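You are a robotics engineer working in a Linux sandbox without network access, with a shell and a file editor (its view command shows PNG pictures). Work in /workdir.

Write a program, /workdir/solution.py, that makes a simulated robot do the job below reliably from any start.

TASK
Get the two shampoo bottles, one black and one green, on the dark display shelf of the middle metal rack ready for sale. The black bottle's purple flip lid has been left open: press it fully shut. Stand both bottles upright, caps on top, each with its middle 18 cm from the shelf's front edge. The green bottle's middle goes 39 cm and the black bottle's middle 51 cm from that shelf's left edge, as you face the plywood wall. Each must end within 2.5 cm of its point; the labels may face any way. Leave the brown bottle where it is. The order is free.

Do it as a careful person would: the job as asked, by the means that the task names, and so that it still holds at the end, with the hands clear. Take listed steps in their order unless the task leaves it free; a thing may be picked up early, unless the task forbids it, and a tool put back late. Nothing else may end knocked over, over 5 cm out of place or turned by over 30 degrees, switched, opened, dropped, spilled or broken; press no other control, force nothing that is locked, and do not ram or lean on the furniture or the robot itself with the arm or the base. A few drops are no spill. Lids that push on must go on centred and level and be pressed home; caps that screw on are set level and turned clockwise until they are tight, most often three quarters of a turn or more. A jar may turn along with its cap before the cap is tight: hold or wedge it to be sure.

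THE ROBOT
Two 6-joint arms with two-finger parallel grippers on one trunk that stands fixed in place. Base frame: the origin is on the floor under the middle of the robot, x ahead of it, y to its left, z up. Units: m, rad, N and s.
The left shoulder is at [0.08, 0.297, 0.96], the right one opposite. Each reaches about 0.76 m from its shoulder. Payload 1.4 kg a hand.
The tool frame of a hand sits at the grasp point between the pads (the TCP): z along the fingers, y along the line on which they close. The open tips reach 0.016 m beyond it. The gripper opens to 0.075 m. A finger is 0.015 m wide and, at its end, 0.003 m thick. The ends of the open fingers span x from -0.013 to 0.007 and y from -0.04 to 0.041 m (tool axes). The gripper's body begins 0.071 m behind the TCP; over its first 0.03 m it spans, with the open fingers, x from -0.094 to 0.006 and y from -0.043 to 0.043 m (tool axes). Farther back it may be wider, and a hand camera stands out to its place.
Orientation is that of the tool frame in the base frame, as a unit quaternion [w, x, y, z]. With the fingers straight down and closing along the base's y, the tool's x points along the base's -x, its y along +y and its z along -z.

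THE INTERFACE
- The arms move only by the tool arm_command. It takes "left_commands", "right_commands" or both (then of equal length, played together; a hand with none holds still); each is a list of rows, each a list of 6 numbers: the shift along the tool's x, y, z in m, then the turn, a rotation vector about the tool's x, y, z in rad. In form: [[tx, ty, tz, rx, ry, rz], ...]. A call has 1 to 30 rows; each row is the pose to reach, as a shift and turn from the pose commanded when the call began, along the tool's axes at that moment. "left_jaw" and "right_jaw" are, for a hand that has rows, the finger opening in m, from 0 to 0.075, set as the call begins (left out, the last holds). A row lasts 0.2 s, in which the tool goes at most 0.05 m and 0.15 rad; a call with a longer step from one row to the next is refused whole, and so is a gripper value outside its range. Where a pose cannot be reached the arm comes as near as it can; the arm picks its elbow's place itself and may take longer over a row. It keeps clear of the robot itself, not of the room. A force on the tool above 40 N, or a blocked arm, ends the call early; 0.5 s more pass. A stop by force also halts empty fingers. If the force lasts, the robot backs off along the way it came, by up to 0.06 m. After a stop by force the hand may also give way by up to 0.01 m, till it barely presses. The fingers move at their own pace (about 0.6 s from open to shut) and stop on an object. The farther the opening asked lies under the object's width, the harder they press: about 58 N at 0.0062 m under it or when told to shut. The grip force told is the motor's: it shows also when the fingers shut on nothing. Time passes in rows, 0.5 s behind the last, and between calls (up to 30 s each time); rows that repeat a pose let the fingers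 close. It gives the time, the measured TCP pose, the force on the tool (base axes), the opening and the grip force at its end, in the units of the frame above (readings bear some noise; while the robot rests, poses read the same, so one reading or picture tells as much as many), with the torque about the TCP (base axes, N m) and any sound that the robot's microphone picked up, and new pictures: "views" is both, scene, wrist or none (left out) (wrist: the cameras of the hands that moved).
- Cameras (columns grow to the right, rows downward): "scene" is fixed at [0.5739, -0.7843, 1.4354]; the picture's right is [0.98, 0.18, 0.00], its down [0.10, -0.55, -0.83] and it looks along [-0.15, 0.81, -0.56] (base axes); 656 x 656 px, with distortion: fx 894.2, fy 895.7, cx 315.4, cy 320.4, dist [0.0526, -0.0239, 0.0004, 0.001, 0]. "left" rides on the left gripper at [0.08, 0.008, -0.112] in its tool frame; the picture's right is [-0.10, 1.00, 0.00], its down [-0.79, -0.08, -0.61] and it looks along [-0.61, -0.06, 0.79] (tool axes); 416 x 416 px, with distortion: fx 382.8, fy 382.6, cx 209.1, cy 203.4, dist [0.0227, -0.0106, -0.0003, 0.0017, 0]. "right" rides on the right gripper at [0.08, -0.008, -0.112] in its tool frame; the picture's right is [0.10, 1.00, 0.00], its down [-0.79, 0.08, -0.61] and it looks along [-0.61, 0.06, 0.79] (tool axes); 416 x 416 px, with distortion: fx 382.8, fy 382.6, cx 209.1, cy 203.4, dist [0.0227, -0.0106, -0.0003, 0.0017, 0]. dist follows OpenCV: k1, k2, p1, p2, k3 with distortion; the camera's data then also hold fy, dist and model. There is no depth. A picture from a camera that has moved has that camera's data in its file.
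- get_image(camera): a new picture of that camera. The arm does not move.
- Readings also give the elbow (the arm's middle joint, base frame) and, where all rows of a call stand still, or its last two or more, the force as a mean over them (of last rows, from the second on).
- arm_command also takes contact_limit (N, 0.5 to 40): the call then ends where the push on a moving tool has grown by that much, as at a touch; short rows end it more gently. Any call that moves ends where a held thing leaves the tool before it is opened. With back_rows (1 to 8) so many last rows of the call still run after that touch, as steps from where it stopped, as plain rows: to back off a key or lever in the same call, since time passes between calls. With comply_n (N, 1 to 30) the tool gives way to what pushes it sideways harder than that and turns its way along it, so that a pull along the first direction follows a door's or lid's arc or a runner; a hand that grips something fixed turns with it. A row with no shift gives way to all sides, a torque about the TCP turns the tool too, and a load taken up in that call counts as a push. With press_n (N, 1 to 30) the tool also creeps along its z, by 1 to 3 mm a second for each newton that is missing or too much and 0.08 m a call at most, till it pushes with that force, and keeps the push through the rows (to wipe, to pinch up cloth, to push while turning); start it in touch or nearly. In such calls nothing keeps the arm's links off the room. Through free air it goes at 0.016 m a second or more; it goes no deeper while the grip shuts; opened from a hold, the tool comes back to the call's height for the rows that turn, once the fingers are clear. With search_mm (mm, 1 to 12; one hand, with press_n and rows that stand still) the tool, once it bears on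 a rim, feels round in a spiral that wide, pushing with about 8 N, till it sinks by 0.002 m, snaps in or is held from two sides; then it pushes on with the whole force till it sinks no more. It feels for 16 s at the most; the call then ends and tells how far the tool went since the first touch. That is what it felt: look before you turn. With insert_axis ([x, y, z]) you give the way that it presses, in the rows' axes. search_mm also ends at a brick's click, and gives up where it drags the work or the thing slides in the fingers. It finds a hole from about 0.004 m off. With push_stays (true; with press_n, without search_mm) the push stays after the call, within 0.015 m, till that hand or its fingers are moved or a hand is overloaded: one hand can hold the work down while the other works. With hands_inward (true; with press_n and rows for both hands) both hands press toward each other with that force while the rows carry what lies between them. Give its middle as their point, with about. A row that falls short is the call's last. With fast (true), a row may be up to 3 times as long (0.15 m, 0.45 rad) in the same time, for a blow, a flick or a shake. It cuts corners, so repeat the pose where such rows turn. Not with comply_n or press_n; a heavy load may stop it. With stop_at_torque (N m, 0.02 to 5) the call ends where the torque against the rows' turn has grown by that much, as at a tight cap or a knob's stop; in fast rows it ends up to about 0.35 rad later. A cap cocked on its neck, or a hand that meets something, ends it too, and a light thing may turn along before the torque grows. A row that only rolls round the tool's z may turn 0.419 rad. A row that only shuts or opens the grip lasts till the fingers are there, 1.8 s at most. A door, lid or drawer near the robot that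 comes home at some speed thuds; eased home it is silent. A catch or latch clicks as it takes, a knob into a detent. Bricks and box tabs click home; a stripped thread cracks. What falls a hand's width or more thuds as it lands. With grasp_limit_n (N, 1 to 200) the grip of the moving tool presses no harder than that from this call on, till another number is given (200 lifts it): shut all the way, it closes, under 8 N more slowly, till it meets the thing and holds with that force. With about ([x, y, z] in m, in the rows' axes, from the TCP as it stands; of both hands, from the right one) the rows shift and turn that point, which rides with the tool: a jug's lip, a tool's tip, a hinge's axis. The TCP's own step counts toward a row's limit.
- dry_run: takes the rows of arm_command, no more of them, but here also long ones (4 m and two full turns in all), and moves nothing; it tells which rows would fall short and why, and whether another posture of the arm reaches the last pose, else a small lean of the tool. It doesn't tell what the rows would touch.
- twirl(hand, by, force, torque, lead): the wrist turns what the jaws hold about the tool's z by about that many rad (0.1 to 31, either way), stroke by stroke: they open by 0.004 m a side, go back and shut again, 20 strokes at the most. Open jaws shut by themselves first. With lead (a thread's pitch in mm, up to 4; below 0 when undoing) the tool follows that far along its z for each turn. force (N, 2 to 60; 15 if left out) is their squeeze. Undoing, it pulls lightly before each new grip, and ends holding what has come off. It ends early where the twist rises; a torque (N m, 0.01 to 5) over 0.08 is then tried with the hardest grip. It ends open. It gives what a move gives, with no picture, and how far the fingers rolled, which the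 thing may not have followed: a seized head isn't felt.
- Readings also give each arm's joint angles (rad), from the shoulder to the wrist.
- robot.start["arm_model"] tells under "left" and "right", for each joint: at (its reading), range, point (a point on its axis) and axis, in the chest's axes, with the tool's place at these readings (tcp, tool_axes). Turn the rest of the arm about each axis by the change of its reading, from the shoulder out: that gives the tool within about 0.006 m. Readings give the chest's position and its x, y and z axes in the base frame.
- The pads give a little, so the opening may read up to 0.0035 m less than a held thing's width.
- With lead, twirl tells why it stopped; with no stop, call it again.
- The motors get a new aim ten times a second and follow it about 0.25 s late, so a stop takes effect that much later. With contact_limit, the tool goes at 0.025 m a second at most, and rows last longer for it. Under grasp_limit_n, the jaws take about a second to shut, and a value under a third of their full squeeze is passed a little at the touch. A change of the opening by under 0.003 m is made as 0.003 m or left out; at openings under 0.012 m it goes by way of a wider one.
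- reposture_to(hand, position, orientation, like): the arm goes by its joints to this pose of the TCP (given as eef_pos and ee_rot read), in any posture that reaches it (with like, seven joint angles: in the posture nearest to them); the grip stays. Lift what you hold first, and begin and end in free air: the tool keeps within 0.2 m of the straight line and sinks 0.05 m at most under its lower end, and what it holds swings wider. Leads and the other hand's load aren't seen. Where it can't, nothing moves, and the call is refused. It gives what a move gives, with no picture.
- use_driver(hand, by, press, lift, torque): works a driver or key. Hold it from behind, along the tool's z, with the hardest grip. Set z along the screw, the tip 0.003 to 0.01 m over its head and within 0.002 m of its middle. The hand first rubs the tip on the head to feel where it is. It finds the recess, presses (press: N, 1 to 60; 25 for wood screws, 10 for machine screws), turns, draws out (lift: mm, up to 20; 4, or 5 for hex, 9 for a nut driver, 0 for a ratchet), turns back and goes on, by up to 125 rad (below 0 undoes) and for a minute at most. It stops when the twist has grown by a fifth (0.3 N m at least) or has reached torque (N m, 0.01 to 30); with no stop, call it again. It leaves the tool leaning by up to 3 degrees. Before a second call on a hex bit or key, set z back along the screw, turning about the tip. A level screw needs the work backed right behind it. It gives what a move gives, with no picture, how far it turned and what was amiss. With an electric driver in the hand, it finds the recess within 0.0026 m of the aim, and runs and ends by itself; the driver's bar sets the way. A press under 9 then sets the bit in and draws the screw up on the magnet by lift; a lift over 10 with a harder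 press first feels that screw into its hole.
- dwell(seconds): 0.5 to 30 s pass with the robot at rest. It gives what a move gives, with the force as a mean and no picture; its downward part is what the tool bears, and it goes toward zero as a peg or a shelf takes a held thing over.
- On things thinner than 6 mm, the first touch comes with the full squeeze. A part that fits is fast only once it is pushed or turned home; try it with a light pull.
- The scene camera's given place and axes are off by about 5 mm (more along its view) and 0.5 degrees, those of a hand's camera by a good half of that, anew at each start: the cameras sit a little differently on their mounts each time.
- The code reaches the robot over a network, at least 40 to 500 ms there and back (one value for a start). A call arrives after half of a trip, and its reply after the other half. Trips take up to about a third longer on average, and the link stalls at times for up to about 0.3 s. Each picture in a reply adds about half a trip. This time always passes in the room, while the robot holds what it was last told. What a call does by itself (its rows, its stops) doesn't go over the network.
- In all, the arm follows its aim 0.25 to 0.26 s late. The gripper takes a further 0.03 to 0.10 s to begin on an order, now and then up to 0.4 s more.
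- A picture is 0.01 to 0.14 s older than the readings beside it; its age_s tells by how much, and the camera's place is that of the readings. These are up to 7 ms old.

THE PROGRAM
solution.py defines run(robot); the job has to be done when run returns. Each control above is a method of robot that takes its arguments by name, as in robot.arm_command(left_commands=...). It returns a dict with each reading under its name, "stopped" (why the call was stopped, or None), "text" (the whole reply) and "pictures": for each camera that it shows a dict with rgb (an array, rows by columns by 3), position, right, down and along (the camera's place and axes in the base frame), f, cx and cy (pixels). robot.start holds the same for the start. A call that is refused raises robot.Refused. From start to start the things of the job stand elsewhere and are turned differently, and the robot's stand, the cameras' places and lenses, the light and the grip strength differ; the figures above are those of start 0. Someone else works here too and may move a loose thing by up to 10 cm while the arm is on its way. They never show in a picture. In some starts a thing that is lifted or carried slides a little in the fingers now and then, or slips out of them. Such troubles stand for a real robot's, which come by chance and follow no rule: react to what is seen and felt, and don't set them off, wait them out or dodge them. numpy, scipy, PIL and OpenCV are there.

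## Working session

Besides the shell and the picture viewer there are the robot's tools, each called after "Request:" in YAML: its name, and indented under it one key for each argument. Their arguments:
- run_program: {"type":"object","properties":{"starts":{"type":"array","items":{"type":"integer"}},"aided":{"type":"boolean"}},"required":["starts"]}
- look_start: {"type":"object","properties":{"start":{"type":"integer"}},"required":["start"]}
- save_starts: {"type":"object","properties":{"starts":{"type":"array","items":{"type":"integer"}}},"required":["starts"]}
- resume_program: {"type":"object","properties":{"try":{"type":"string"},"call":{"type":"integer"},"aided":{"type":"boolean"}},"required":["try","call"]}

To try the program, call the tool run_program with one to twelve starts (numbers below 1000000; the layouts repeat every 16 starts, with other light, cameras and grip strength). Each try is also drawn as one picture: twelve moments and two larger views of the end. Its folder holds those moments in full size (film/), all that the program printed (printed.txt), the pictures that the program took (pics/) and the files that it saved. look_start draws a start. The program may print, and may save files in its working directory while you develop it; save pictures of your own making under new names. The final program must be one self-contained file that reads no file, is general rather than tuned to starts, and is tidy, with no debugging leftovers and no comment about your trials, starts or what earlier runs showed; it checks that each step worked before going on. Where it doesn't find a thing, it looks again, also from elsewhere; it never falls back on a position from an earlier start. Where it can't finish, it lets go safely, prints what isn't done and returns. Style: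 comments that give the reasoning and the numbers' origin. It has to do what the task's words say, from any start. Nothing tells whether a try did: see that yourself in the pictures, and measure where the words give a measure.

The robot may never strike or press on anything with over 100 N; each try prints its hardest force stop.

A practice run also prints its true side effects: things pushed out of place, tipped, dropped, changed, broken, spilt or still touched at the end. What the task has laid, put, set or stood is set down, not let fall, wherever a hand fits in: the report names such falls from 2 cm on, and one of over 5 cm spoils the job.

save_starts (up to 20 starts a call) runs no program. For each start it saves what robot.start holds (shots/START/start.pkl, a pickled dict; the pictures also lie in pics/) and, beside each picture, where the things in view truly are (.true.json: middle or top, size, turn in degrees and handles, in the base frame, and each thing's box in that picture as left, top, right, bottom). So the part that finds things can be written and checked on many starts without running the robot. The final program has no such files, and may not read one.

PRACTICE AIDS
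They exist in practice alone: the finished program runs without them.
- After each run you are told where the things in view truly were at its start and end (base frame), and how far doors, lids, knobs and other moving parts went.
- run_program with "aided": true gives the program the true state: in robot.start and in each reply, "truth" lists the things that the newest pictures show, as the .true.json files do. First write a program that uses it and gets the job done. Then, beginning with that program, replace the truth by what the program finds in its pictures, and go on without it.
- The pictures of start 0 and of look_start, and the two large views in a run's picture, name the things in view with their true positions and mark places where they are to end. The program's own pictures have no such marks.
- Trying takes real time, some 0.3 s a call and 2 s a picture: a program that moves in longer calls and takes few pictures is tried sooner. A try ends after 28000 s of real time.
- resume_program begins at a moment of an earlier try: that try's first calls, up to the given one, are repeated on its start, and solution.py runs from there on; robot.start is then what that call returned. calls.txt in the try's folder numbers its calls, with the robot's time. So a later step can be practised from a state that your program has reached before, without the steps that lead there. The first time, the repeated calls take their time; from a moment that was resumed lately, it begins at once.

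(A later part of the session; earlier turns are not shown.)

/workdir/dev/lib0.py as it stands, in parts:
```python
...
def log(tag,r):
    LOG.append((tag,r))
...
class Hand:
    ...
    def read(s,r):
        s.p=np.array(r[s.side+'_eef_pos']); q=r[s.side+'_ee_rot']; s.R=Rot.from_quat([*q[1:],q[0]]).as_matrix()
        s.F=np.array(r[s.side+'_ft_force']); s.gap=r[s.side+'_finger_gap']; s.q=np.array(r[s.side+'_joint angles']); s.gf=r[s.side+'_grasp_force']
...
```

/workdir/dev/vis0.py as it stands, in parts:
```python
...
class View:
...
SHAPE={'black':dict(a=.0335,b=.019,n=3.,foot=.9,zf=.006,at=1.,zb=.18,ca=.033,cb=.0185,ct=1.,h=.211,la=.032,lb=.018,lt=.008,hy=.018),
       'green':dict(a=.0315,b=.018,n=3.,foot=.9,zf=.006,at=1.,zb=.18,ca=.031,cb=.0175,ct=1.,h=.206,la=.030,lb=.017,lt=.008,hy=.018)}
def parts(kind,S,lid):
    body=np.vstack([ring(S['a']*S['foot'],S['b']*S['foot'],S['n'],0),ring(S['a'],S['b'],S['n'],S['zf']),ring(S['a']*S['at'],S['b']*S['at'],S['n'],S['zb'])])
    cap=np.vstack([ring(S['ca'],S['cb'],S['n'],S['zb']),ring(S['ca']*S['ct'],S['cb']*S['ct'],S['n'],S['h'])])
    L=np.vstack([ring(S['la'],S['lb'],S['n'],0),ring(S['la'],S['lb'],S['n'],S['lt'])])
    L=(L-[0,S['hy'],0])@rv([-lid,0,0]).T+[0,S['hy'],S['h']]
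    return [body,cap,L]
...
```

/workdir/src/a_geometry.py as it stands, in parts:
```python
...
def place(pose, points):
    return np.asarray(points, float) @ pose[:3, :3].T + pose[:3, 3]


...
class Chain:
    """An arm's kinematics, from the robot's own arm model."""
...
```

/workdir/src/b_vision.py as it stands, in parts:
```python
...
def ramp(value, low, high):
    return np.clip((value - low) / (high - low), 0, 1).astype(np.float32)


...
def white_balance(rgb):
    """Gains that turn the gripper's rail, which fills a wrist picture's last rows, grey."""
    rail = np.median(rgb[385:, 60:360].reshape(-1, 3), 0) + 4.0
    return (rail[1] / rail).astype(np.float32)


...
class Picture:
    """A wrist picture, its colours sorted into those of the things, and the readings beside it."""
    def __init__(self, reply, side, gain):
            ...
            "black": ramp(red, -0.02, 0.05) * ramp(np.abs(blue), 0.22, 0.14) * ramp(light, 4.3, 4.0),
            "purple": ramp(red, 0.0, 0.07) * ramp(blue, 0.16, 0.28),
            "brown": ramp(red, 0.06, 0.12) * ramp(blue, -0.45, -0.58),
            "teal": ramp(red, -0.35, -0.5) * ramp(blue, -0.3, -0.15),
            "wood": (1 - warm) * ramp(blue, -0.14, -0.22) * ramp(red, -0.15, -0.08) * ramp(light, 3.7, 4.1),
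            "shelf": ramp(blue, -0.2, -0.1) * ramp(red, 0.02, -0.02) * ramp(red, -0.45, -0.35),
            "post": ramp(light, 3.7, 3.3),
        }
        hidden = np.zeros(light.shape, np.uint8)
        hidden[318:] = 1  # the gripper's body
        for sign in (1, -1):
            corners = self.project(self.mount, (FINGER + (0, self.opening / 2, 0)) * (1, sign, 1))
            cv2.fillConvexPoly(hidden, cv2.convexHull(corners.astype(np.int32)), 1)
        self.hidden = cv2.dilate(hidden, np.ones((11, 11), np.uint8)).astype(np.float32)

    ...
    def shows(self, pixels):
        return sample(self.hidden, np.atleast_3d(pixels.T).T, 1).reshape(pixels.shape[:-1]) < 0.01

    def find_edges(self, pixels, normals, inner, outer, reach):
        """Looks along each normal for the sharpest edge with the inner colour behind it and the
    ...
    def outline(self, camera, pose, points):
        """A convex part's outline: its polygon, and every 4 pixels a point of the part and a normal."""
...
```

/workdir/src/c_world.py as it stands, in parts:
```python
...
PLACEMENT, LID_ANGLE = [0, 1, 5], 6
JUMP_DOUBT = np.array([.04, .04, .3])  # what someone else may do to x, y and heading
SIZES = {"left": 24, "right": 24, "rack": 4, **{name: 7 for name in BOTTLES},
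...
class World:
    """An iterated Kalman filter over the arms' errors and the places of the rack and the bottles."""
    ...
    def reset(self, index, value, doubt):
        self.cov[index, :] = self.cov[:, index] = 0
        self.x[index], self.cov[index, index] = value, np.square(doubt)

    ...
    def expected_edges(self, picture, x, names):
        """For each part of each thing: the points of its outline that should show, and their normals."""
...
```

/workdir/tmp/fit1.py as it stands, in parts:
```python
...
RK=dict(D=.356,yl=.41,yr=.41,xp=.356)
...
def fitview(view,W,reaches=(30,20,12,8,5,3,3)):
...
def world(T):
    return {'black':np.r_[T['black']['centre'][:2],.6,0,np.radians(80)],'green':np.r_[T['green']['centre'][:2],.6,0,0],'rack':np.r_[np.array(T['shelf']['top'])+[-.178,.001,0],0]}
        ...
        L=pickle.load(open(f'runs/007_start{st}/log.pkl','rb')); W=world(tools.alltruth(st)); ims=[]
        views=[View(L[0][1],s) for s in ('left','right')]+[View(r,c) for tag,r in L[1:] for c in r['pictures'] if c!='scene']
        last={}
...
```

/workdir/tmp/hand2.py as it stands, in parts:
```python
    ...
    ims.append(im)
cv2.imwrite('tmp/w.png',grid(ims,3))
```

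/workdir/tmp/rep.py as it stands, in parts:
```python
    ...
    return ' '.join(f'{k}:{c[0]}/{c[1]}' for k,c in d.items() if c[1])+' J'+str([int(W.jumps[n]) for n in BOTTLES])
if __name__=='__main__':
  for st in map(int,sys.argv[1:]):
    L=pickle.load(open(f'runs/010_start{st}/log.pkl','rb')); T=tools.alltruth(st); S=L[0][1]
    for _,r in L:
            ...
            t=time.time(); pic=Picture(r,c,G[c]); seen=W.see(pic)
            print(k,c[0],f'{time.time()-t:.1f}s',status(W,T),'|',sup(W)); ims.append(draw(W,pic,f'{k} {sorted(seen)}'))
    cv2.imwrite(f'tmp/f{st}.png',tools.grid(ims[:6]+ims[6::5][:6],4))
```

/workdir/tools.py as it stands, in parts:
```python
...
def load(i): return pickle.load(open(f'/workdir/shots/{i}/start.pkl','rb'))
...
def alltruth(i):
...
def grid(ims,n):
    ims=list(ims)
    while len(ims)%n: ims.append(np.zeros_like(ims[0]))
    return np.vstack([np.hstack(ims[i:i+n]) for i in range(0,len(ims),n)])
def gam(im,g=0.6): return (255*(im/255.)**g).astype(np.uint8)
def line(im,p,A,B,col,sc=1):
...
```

View /workdir/tmp/f11.png

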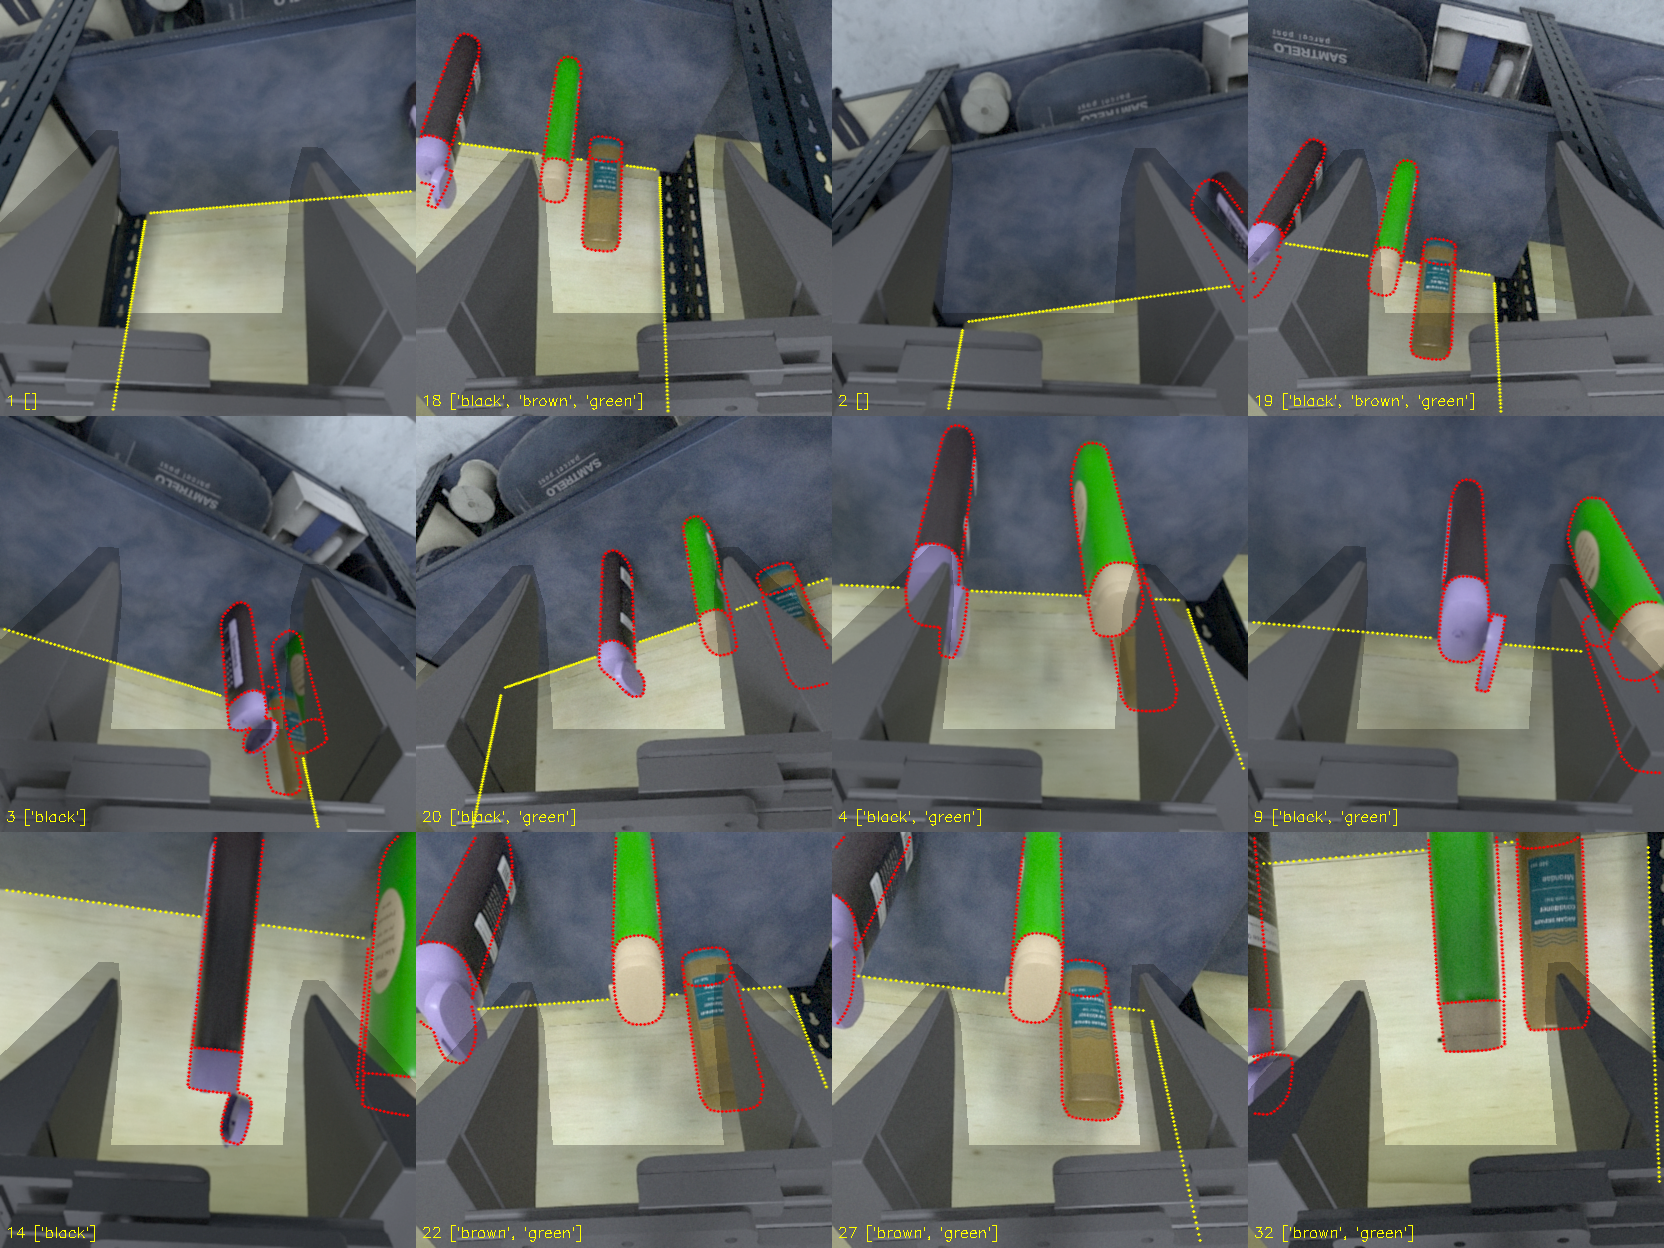

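```bash
cd /workdir; cat > tmp/col2.py <<'EOF'
import sys; sys.path.insert(0,'/workdir/tmp')
from fit1 import *
import fit1
SHAPE['black'].update(a=.0328,b=.0175,n=2.8,foot=.89,zf=.0137,at=1.01,zb=.1835,ca=.0324,cb=.0181,ct=.98,la=.0321,lb=.017,lt=.0086)
SHAPE['green'].update(a=.0316,b=.0184,n=2.72,foot=.84,zf=.0114,at=1.0,zb=.1874,ca=.0308,cb=.0178,ct=.976,la=.0297,lb=.0166,lt=.0078); RK.update(D=.349,xp=.349)
D={k:[] for k in ('black','green','bg')}
for run,st in [('010',11),('010',2),('010',3),('007',9),('007',7)]:
    L=pickle.load(open(f'runs/{run}_start{st}/log.pkl','rb')); W=world(tools.alltruth(st))
    views=[View(L[0][1],s) for s in ('left','right')]; G={v.side:v.gain for v in views}; views=[View(r,c,G[c]) for tag,r in L[1:] for c in r['pictures'] if c!='scene']
    last={}
    for v in views:
        v.err=last.get(v.side,np.zeros(6)).copy(); r=fitview(v,W,(30,30,20,12,8,5,3)); last[v.side]=v.err
        if r is None or len(r)<100 or np.median(abs(r))>.5: continue
        M={}
        for k in ('black','green'):
            M[k]=[cv2.fillConvexPoly(np.zeros((416,416),np.uint8),outline(v,place(P,W[k]))[4].astype(np.int32),1) for P in parts(k,SHAPE[k],W[k][4])]
        al=sum(M['black'])+sum(M['green'])
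        rail=np.log(np.median(v.im[385:,60:360,1])+4)
        for k in M:
            m=cv2.erode(((M[k][0]>0)&(al==1)).astype(np.uint8),np.ones((5,5)))&(v.hidden==0)
            D[k].append(np.c_[v.a[m>0],v.b[m>0],v.v[m>0],v.v[m>0]-rail][::5])
        m=(cv2.dilate(al,np.ones((31,31)))>0)&(cv2.dilate(al,np.ones((9,9)))==0)&(v.hidden==0)
        D['bg'].append(np.c_[v.a[m],v.b[m],v.v[m],v.v[m]-rail][::5])
ims=[]
for ax,ay,rx,ry in [(0,1,(-.4,.4),(-.7,.6)),(0,2,(-.4,.4),(2.8,5.6)),(1,2,(-.7,.6),(2.8,5.6)),(1,3,(-.7,.6),(-1.5,2))]:
    im=np.zeros((500,500,3),np.uint8)
    for c,k in enumerate(('bg','green','black')):
        d=np.vstack(D[k]); h=np.histogram2d(d[:,ay],d[:,ax],125,[ry,rx])[0]; h=np.log1p(h); im[...,c]=cv2.resize((255*np.clip(h/5,0,1)).astype(np.uint8),(500,500),interpolation=0)
    for x in np.arange(-.6,.7,.1):
        u=int((x-rx[0])/(rx[1]-rx[0])*500); cv2.line(im,(u,0),(u,500),(70,70,70)); cv2.putText(im,f'{x:.1f}',(u,12),0,.35,(255,255,255))
    for y in np.arange(-1.6,5.6,.2):
        u=int((y-ry[0])/(ry[1]-ry[0])*500); cv2.line(im,(0,u),(500,u),(70,70,70)); cv2.putText(im,f'{y:.1f}',(0,u),0,.35,(255,255,255))
    ims.append(im)
cv2.imwrite('tmp/w.png',tools.grid(ims,2))
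EOF
python3 tmp/col2.py
```

```text
(no output)
```

View /workdir/tmp/w.png

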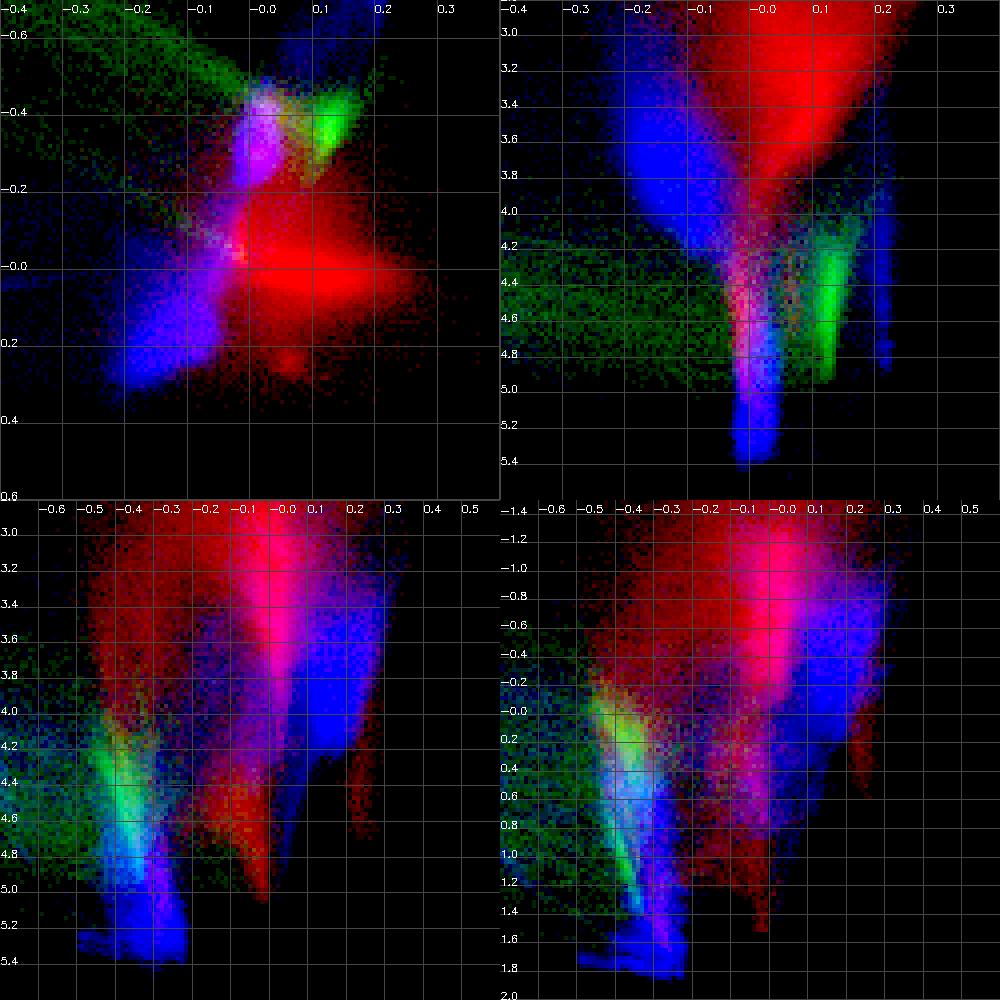

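```bash
cd /workdir; python3 - <<'EOF'
import re
s=open('src/b_vision.py').read()
s=s.replace('''        hidden = np.zeros(light.shape, np.uint8)
''','''        # A label can reach a bottle's outline, and must not be taken for what lies behind it.
        white = ramp(light, 4.1, 4.3) * ramp(np.abs(blue + 0.08), 0.14, 0.10) * ramp(red, -0.12, -0.07)
        for body, label in (("black", "purple"), ("green", "beige")):
            self.colours[body] = np.maximum(self.colours[body], 0.8 * np.maximum(self.colours[label], white))
        hidden = np.zeros(light.shape, np.uint8)
''')
open('src/b_vision.py','w').write(s)
s=open('src/c_world.py').read()
s=s.replace("JUMP_DOUBT = np.array([.04, .04, .3])","JUMP_DOUBT = np.array([.04, .04, .03])")
open('src/c_world.py','w').write(s)
EOF
for s in 11 2 3; do python3 tmp/rep.py $s | awk 'NR<=8 || NR%3==0'; echo; done
```

```text
1 r 0.2s rk[ 26.4 -15.4   3. ] 0.3 lid80 | r0:52/52 r2:37/37 J[0, 0, 0]
18 l 0.3s rk[23.9  2.5 -2.5] 0.3 bla[-3.2 -6.4] -0 gre[-1.3 -2.8] -0 bro[ 0.4 -2.6] 0 lid79 | bro:61/78 gre:71/83 bla:64/97 r0:23/24 r1:51/52 J[2, 1, 2]
2 r 0.3s rk[21.7  7.8 -3.4] 0.4 bla[-2.4 -6.9] -0 gre[-0.8 -3.4] -0 bro[ 0.4 -2.8] 0 lid79 | r0:16/22 J[0, 0, 0]
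19 l 0.1s rk[22.3  6.1 -0.7] 0.3 bla[-3.3 -7.2] -0 gre[-1.8 -3.4] -0 bro[-0.1 -2.9] 0 lid79 | bro:35/50 gre:56/66 bla:40/42 r0:12/12 r1:13/13 J[0, 0, 0]
3 r 0.2s rk[ 4.8  9.8 -0.3] -0.6 bla[-1.8 -5.6] -1 gre[-0.2 -2.5] -1 bro[ 0.4 -2.2] 0 lid79 | bla:73/82 r0:35/41 J[4, 0, 0]
20 l 0.3s rk[ 3.4  7.6 -0.2] -0.6 bla[-0.7 -5.5] -1 gre[ 0.1 -2.9] -1 bro[ 0.5 -2.2] 0 lid79 | gre:48/54 bla:70/91 r0:40/45 J[0, 0, 0]
4 r 0.2s rk[1.3 7.3 0.2] -0.1 bla[ 0.7 -3. ] -0 gre[ 1.1 -1.7] -1 bro[ 0.7 -1.4] 0 lid78 | gre:102/108 bla:77/117 r0:33/34 J[3, 1, 0]
5 r 0.2s rk[ 1.7  4.3 -0.1] 0.1 bla[ 0.8 -1.9] -0 gre[ 1.1 -1. ] -1 bro[ 0.6 -1. ] 0 lid80 | gre:98/107 bla:138/153 r0:30/33 J[3, 2, 0]
6 r 0.2s rk[ 1.1  4.1 -0.3] 0.1 bla[ 1.2 -1.5] -0 gre[ 1.5 -0.9] -1 bro[ 0.7 -0.9] 0 lid81 | gre:95/107 bla:144/159 r0:26/28 J[0, 0, 0]
9 r 0.1s rk[ 1.1 -1.   3.5] 0.2 bla[0.6 0.9] -0 gre[0.7 1.5] -1 bro[0.9 0.2] 0 lid80 | gre:61/64 bla:137/148 r0:22/24 J[0, 2, 0]
12 r 0.2s rk[ 0.  -3.   2.4] 0.2 bla[0.6 0.9] -0 gre[0.8 1.6] -0 bro[0.9 0.2] 0 lid80 | gre:81/99 bla:86/127 r0:44/44 r1:7/8 J[2, 0, 0]
15 r 0.1s rk[ 0.8 -3.6  1.2] 0.2 bla[0.6 1.4] 0 gre[0.7 1.9] -0 bro[1.6 0.1] 1 lid80 | bro:35/41 gre:37/60 bla:106/181 r0:50/53 J[2, 2, 0]
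21 l 0.2s rk[ 0.8 -4.1  0. ] -0.1 bla[0.5 1.4] -0 gre[0.7 1.9] -0 bro[1.6 0.1] 1 lid80 | gre:85/103 bla:94/135 r0:49/54 J[0, 0, 0]
24 l 0.1s rk[ 2.  -2.7 -0.7] -0.3 bla[-0.2  0.3] -0 gre[-0.1  0.9] -0 bro[0.6 1.2] 1 lid80 | bro:51/64 gre:113/119 bla:64/105 r0:20/22 r1:7/10 J[0, 1, 0]
27 l 0.3s rk[ 1.6 -0.9 -0.7] -0.3 bla[-0.6 -0.2] -0 gre[-0.4  0.4] -0 bro[0.1 1. ] 1 lid80 | bro:66/99 gre:114/119 r0:22/31 J[0, 0, 0]
30 l 0.3s rk[ 2.4 -0.3 -0.5] -0.3 bla[-0.8 -0.7] -0 gre[-0.7 -0.1] -1 bro[0.2 0.7] 1 lid80 | bro:75/104 gre:119/137 r0:34/47 r1:28/29 J[0, 2, 1]
33 l 0.3s rk[2.4 1.8 0.3] -0.1 gre[-0.9 -1. ] -0 bro[ 0.4 -0.1] 2 lid80 | bro:78/105 gre:129/138 r0:28/44 r1:36/36 J[0, 1, 2]

1 r 0.2s rk[61.9  0.4 -3.6] -0.2 bla[-31.2  22.8] 1 lid80 | bla:42/56 r0:59/60 r2:4/22 J[0, 0, 0]
18 l 0.3s rk[32.3  6.7 -6.4] 0.7 bla[-19.2  14.3] 2 gre[-10.3  -8.7] 1 lid80 | gre:67/68 r0:24/36 r1:50/50 J[0, 0, 0]
2 r 0.1s rk[27.9  8.8 -5.9] 0.9 bla[-18.7  11.8] 2 gre[-8.5 -8. ] 1 lid80 | bla:31/35 r0:46/46 r2:0/3 J[0, 0, 0]
19 l 0.3s rk[23.3  5.7 -4.8] 0.7 bla[-16.5  10.5] 2 gre[-7.6 -6.5] 0 lid80 | r0:13/23 r1:13/13 J[0, 0, 0]
3 r 0.1s rk[15.9  8.5 -2.9] 0.5 bla[-12.6   4.9] 1 gre[-5.4 -6. ] 0 lid84 | bla:86/109 r0:37/40 J[0, 0, 0]
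20 l 0.1s rk[-1.8  8.8 -1.9] 0.4 bla[-3.1 -4.6] 2 gre[-0.8 -2.4] -0 lid80 | gre:87/92 bla:40/57 r0:33/34 r1:4/4 J[2, 0, 0]
4 r 0.1s rk[-2.9  9.1 -1.6] 0.4 bla[-2.2 -4.5] 2 gre[-1.2 -3.1] -0 lid80 | gre:75/80 bla:69/104 r0:43/45 r1:0/2 J[0, 1, 0]
5 r 0.3s rk[-5.5  8.8 -1.1] 0.3 bla[-1.3 -4.2] 1 gre[-0.9 -3.5] -0 lid80 | gre:42/44 bla:145/157 r0:26/33 J[1, 2, 0]
6 r 0.2s rk[-6.4  9.1 -1. ] 0.2 bla[-1.1 -4.4] 0 gre[-0.9 -3.8] -0 lid80 | gre:27/28 bla:146/161 r0:28/32 J[0, 1, 0]
9 r 0.2s rk[-6.4  9.6 -0.9] 0.1 bla[-1.2 -4.6] -0 gre[-1.  -4.1] 0 lid80 | gre:41/42 bla:145/160 r0:21/26 J[1, 1, 0]
12 r 0.3s rk[-8.1  5.2 -0.7] 0.0 bla[-1.5 -2.6] -0 gre[-1.3 -2.1] 0 lid80 | gre:93/97 r0:48/60 r1:6/6 J[0, 2, 0]
15 r 0.2s rk[-7.7  4.9 -1. ] 0.0 bla[-1.6 -2.6] -0 gre[-1.4 -2.1] 0 lid80 | r0:48/63 J[0, 0, 0]
21 l 0.1s rk[-8.6  4.1 -1.6] -0.0 bla[-1.4 -1.9] -0 gre[-1.2 -1.4] 0 lid80 | gre:94/103 bla:53/94 r0:45/50 r1:5/5 J[0, 0, 0]
24 l 0.3s rk[-9.7  4.3 -1.2] 0.2 bla[-1.3 -1.6] 0 gre[-1.2 -1.1] 0 bro[-0.7 -0. ] -0 lid80 | bro:56/78 gre:119/131 r0:12/18 J[0, 1, 0]
27 l 0.2s rk[-9.8  5.6 -1.2] 0.1 bla[-1.6 -1.9] 0 gre[-1.7 -1.3] 0 bro[-0.9 -0.5] 0 lid80 | bro:72/97 gre:122/131 r0:21/22 J[0, 0, 0]
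30 l 0.2s rk[-9.   6.5  0.4] 0.2 bla[-1.9 -2.5] 0 gre[-1.9 -1.9] 0 bro[-0.9 -1.1] 0 lid80 | bro:71/99 gre:137/160 r0:38/44 r1:21/22 J[0, 4, 0]
33 l 0.2s rk[-10.    7.3   0.1] 0.1 bla[-1.9 -3.2] -0 gre[-2.  -2.5] -0 bro[-0.8 -1.6] 1 lid80 | bro:84/119 gre:141/162 r0:33/40 r1:32/33 J[0, 0, 0]

1 r 0.2s rk[ 9.9 -5.9  0.6] 0.4 bla[0.8 0.8] 0 lid80 | bla:91/110 r0:53/53 r2:48/48 J[0, 0, 0]
18 l 0.3s rk[ 8.1 -6.6 -0.1] 0.0 bla[ 1.7 -0.1] 0 gre[-5.9 -1.5] 0 lid80 | gre:77/81 r0:33/38 r1:42/43 J[0, 1, 0]
2 r 0.2s rk[ 9.7 -6.3  1. ] -0.1 bla[0.7 1.2] 0 gre[-6.7 -2. ] 0 lid80 | bla:27/29 r0:43/43 r2:9/9 J[0, 0, 0]
19 l 0.1s rk[ 6.  -6.8  1.3] -0.1 bla[2.  0.5] 0 gre[-6.1 -1.8] 0 lid80 | gre:54/61 r0:23/23 r1:2/2 J[0, 0, 0]
3 r 0.3s rk[ 0.6 -3.3  1.9] 0.1 bla[2.  0.3] 0 gre[1.1 1.2] 0 lid80 | bla:98/115 gre:48/53 r0:29/41 J[0, 1, 0]
20 l 0.3s rk[ 0.1 -2.7  1.9] 0.0 bla[ 2.5 -0.5] 0 gre[1.6 0.2] 0 lid80 | gre:89/93 r0:31/44 J[0, 0, 0]
4 r 0.1s rk[ 2.3 -2.8  1. ] 0.0 bla[1.4 0.3] 1 gre[0.8 0.7] -0 lid80 | bla:64/97 gre:106/117 r0:41/43 r1:9/9 J[0, 0, 0]
5 r 0.1s rk[ 2.5 -3.2  0.9] 0.1 bla[1.3 0.6] 0 gre[1.1 0.9] -0 lid80 | bla:135/142 gre:98/102 r0:31/33 J[0, 0, 0]
6 r 0.3s rk[ 3.  -3.3  0.8] 0.1 bla[1.  0.7] 0 gre[0.8 0.8] -0 lid80 | bla:135/145 gre:66/69 r0:29/38 J[0, 0, 0]
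9 r 0.1s rk[ 2.9 -3.9  0.8] 0.1 bla[0.9 0.9] 0 gre[0.9 0.9] 0 lid80 | bla:137/148 gre:102/109 r0:27/28 J[0, 0, 0]
12 r 0.1s rk[ 1.7 -4.7 -0.2] 0.1 bla[0.8 1.2] 0 gre[0.9 1. ] 0 lid80 | bla:58/86 gre:94/111 r0:58/58 J[0, 0, 0]
15 r 0.3s rk[ 1.5 -3.7 -2. ] 0.3 bla[0.9 1. ] 0 gre[1.  0.8] 0 bro[1.  1.5] 0 lid80 | bro:42/57 gre:47/60 r0:48/64 J[0, 1, 0]
21 l 0.2s rk[ 1.  -3.1 -3.1] 0.5 bla[1.1 1.5] 1 gre[1.1 1.5] 1 bro[1.5 2.3] 0 lid80 | bla:67/98 gre:85/93 r0:35/37 J[0, 0, 0]
24 l 0.1s rk[ 0.4 -2.1 -2.3] 0.6 bla[0.7 1.3] 1 gre[0.6 1.4] 1 bro[-0.7  0.8] 1 lid80 | bla:61/90 bro:82/97 gre:127/132 r0:22/22 J[0, 0, 1]
27 l 0.2s rk[ 0.8 -1.1 -1.8] 0.6 bla[0.2 0.9] 1 gre[0.1 1. ] 0 bro[-0.7  0.5] 1 lid80 | bro:69/85 gre:122/130 r0:32/32 J[0, 0, 0]
30 l 0.3s rk[ 1.2 -0.8 -0.9] 0.6 bla[-0.1  0.6] 1 gre[-0.2  0.8] 0 bro[-0.8  0.3] 1 lid80 | bro:67/85 gre:141/164 r0:37/49 J[0, 0, 0]
33 l 0.2s rk[ 0.6 -1.  -2.7] 0.6 bla[-0.2  1. ] 1 gre[-0.3  1.2] 0 bro[-0.9  0.5] 1 lid80 | bro:66/90 gre:120/164 r0:35/56 J[0, 0, 1]
```

```bash
cd /workdir; cat > tmp/show.py <<'EOF'
import sys; sys.path.insert(0,'/workdir/tmp')
from rep import *
def diag(W,pic,tag=''):
    im=cv2.resize(tools.gam(pic.data['rgb'][:,:,::-1]),None,fx=1.5,fy=1.5,interpolation=cv2.INTER_CUBIC)
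    for (name,part),(P,n,uv) in W.expected_edges(pic,W.x,W.known).items():
        col=(RACK_EDGES[part][2],"wood") if name=="rack" else (BOTTLES[name].colours[part],None)
        f,o=pic.find_edges(uv,n,*col,4); sh=pic.shows(uv)
        for (u,v),ff,oo,s in zip(uv,f,o,sh):
            if s: cv2.circle(im,(int(round(((u+.5)*1.5-.5)*16)),int(round(((v+.5)*1.5-.5)*16))),16,(255,255,0) if ff and abs(oo)<2 else (0,200,255) if ff else (0,0,255),-1,cv2.LINE_AA,4)
    cv2.putText(im,tag,(5,490),0,0.6,(0,255,255),1); return im[:500]
if __name__=='__main__':
    st=int(sys.argv[1]); ks=list(map(int,sys.argv[2:]))
    L=pickle.load(open(f'runs/010_start{st}/log.pkl','rb')); S=L[0][1]
    W=World({s:Chain(S,s) for s in SIDES}); W.reset(AT['black'][[6]],80*DEG,.3); G={s:white_balance(S['pictures'][s]['rgb']) for s in SIDES}; ims=[]
    for k in [1,18,2,19,3,20]+list(range(4,18))+list(range(21,35)):
        tag,r=L[k]
        for c in r['pictures']:
            pic=Picture(r,c,G[c]); seen=W.see(pic)
            if k in ks: ims.append(diag(W,pic,f'{k} {sorted(seen)}'))
    cv2.imwrite('tmp/w.png',tools.grid(ims,3))
EOF
python3 tmp/show.py 2 1 12 14 15 21 33
```

```text
(no output)
```

View /workdir/tmp/w.png

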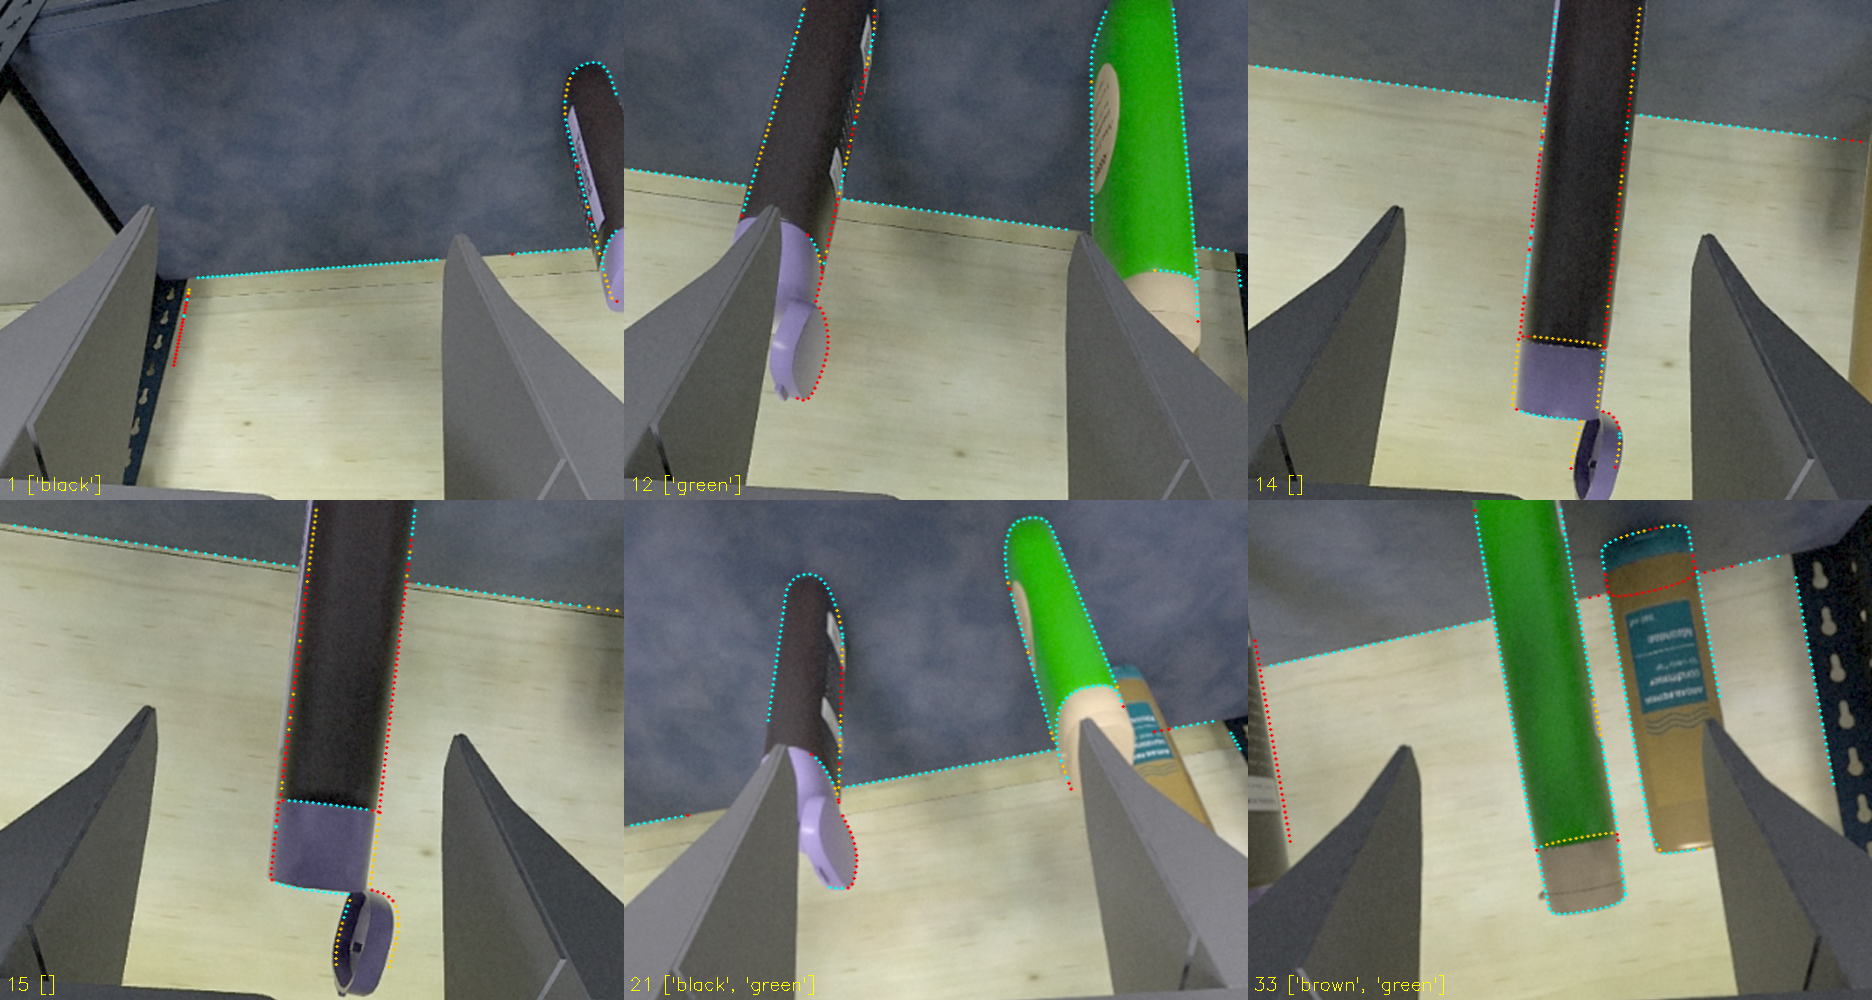

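```bash
cd /workdir; cat > tmp/prof.py <<'EOF'
import sys; sys.path.insert(0,'/workdir/tmp')
from rep import *
np.set_printoptions(precision=2)
L=pickle.load(open(f'runs/010_start2/log.pkl','rb')); S=L[0][1]; G={s:white_balance(S['pictures'][s]['rgb']) for s in SIDES}
ims=[]
for k,rows,c0 in ((15,(150,30),178),(14,(170,),172)):
    im=L[k][1]['pictures']['right']['rgb']; l=np.log((cv2.GaussianBlur(im.astype(np.float32),(0,0),.7)+4)*G['right'])
    for r in rows:
        print(k,r)
        for name,v in (('v',l[r,:,1]),('a',l[r,:,0]-l[r,:,1]),('b',l[r,:,2]-l[r,:,1])):
            for rng in ((c0+6,c0+30),(c0+72,c0+100)): print(name,' '.join(f'{x:5.2f}' for x in v[rng[0]:rng[1]]))
    ims.append(cv2.resize(tools.gam(im[:,:,::-1])[100:340,160:300],None,fx=4,fy=4,interpolation=cv2.INTER_NEAREST))
cv2.imwrite('tmp/w.png',tools.grid(ims,2))
EOF
python3 tmp/prof.py
```

```text
15 150
v  4.78  4.77  4.79  4.84  4.75  4.59  4.33  4.05  3.86  3.69  3.53  3.36  3.22  3.06  2.96  2.90  2.86  2.79  2.70  2.68  2.67  2.71  2.70  2.73
v  2.79  2.92  3.10  3.30  3.47  3.67  3.92  4.29  4.73  4.93  4.97  4.96  4.96  4.96  4.95  4.96  4.97  4.97  4.97  4.98  4.98  4.99  5.00  5.01  5.01  5.01  5.01  5.01
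a  0.05  0.04  0.04  0.03  0.03  0.04  0.04  0.04  0.01 -0.00  0.01  0.04  0.03  0.04  0.06  0.06  0.08  0.08  0.04  0.00  0.02  0.02  0.02  0.05
a  0.04 -0.04 -0.05 -0.02  0.01  0.02  0.01  0.01  0.02  0.02  0.03  0.03  0.02  0.01  0.01  0.01  0.01  0.01  0.01  0.00  0.00  0.01  0.01 -0.00 -0.01 -0.01 -0.01 -0.00
b -0.35 -0.32 -0.24 -0.15 -0.09 -0.07 -0.10 -0.19 -0.27 -0.30 -0.31 -0.30 -0.28 -0.23 -0.16 -0.14 -0.19 -0.20 -0.17 -0.15 -0.13 -0.09 -0.03 -0.01
b -0.17 -0.26 -0.31 -0.29 -0.28 -0.33 -0.36 -0.34 -0.29 -0.28 -0.30 -0.31 -0.31 -0.31 -0.30 -0.31 -0.31 -0.31 -0.31 -0.32 -0.32 -0.31 -0.30 -0.30 -0.30 -0.30 -0.29 -0.29
15 30
v  3.71  3.69  3.67  3.66  3.67  3.65  3.63  3.65  3.70  3.74  3.74  3.68  3.64  3.61  3.59  3.62  3.75  4.06  4.32  4.52  4.16  3.42  3.01  2.96
v  3.04  3.04  3.05  3.08  3.08  3.09  3.09  3.12  3.12  3.02  2.90  2.76  2.67  2.70  2.71  2.80  2.88  2.99  3.03  3.07  3.20  3.37  3.57  3.79  3.91  3.91  3.89  3.87
a -0.07 -0.05 -0.04 -0.05 -0.05 -0.04 -0.05 -0.06 -0.08 -0.09 -0.10 -0.11 -0.11 -0.10 -0.07 -0.04 -0.00  0.03  0.07  0.08  0.08  0.09  0.10  0.10
a  0.05  0.07  0.12  0.13  0.12  0.10  0.13  0.15  0.15  0.17  0.16  0.18  0.24  0.22  0.17  0.09  0.03 -0.01 -0.02 -0.05 -0.08 -0.11 -0.10 -0.08 -0.07 -0.05 -0.04 -0.04
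b -0.02 -0.00  0.02  0.01 -0.02 -0.02 -0.01 -0.01 -0.02 -0.03 -0.04 -0.05 -0.03 -0.01 -0.01  0.02  0.09  0.16  0.19  0.17  0.20  0.25  0.16  0.06
b  0.02 -0.00 -0.02 -0.01  0.04  0.04  0.01 -0.03 -0.04 -0.02 -0.01  0.00  0.01 -0.02 -0.08 -0.11 -0.15 -0.19 -0.21 -0.19 -0.14 -0.11 -0.08 -0.04 -0.03 -0.02 -0.00  0.01
14 170
v  4.75  4.75  4.75  4.76  4.76  4.74  4.73  4.76  4.82  4.76  4.56  4.23  3.94  3.74  3.55  3.31  3.08  2.88  2.76  2.75  2.76  2.77  2.84  2.85
v  3.54  3.82  4.14  4.53  4.82  4.89  4.89  4.90  4.91  4.92  4.93  4.93  4.93  4.94  4.95  4.96  4.97  4.98  4.99  5.00  5.01  5.01  4.99  4.99  5.00  5.02  5.04  5.04
a  0.05  0.05  0.05  0.05  0.04  0.05  0.05  0.05  0.04  0.04  0.04  0.05  0.06  0.05  0.05  0.07  0.05  0.08  0.11  0.11  0.12  0.11  0.09  0.08
a -0.01  0.00  0.02  0.03  0.03  0.03  0.03  0.02  0.02  0.03  0.03  0.03  0.02  0.02  0.02  0.03  0.03  0.02  0.02  0.02  0.02  0.02  0.02  0.02  0.02  0.01  0.01  0.01
b -0.37 -0.36 -0.36 -0.36 -0.36 -0.36 -0.34 -0.27 -0.17 -0.11 -0.08 -0.12 -0.20 -0.28 -0.34 -0.32 -0.30 -0.22 -0.19 -0.14 -0.09 -0.09 -0.07 -0.05
b -0.38 -0.36 -0.33 -0.28 -0.27 -0.28 -0.30 -0.31 -0.31 -0.31 -0.30 -0.31 -0.31 -0.30 -0.30 -0.29 -0.29 -0.29 -0.29 -0.28 -0.28 -0.28 -0.28 -0.28 -0.27 -0.27 -0.28 -0.28
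```

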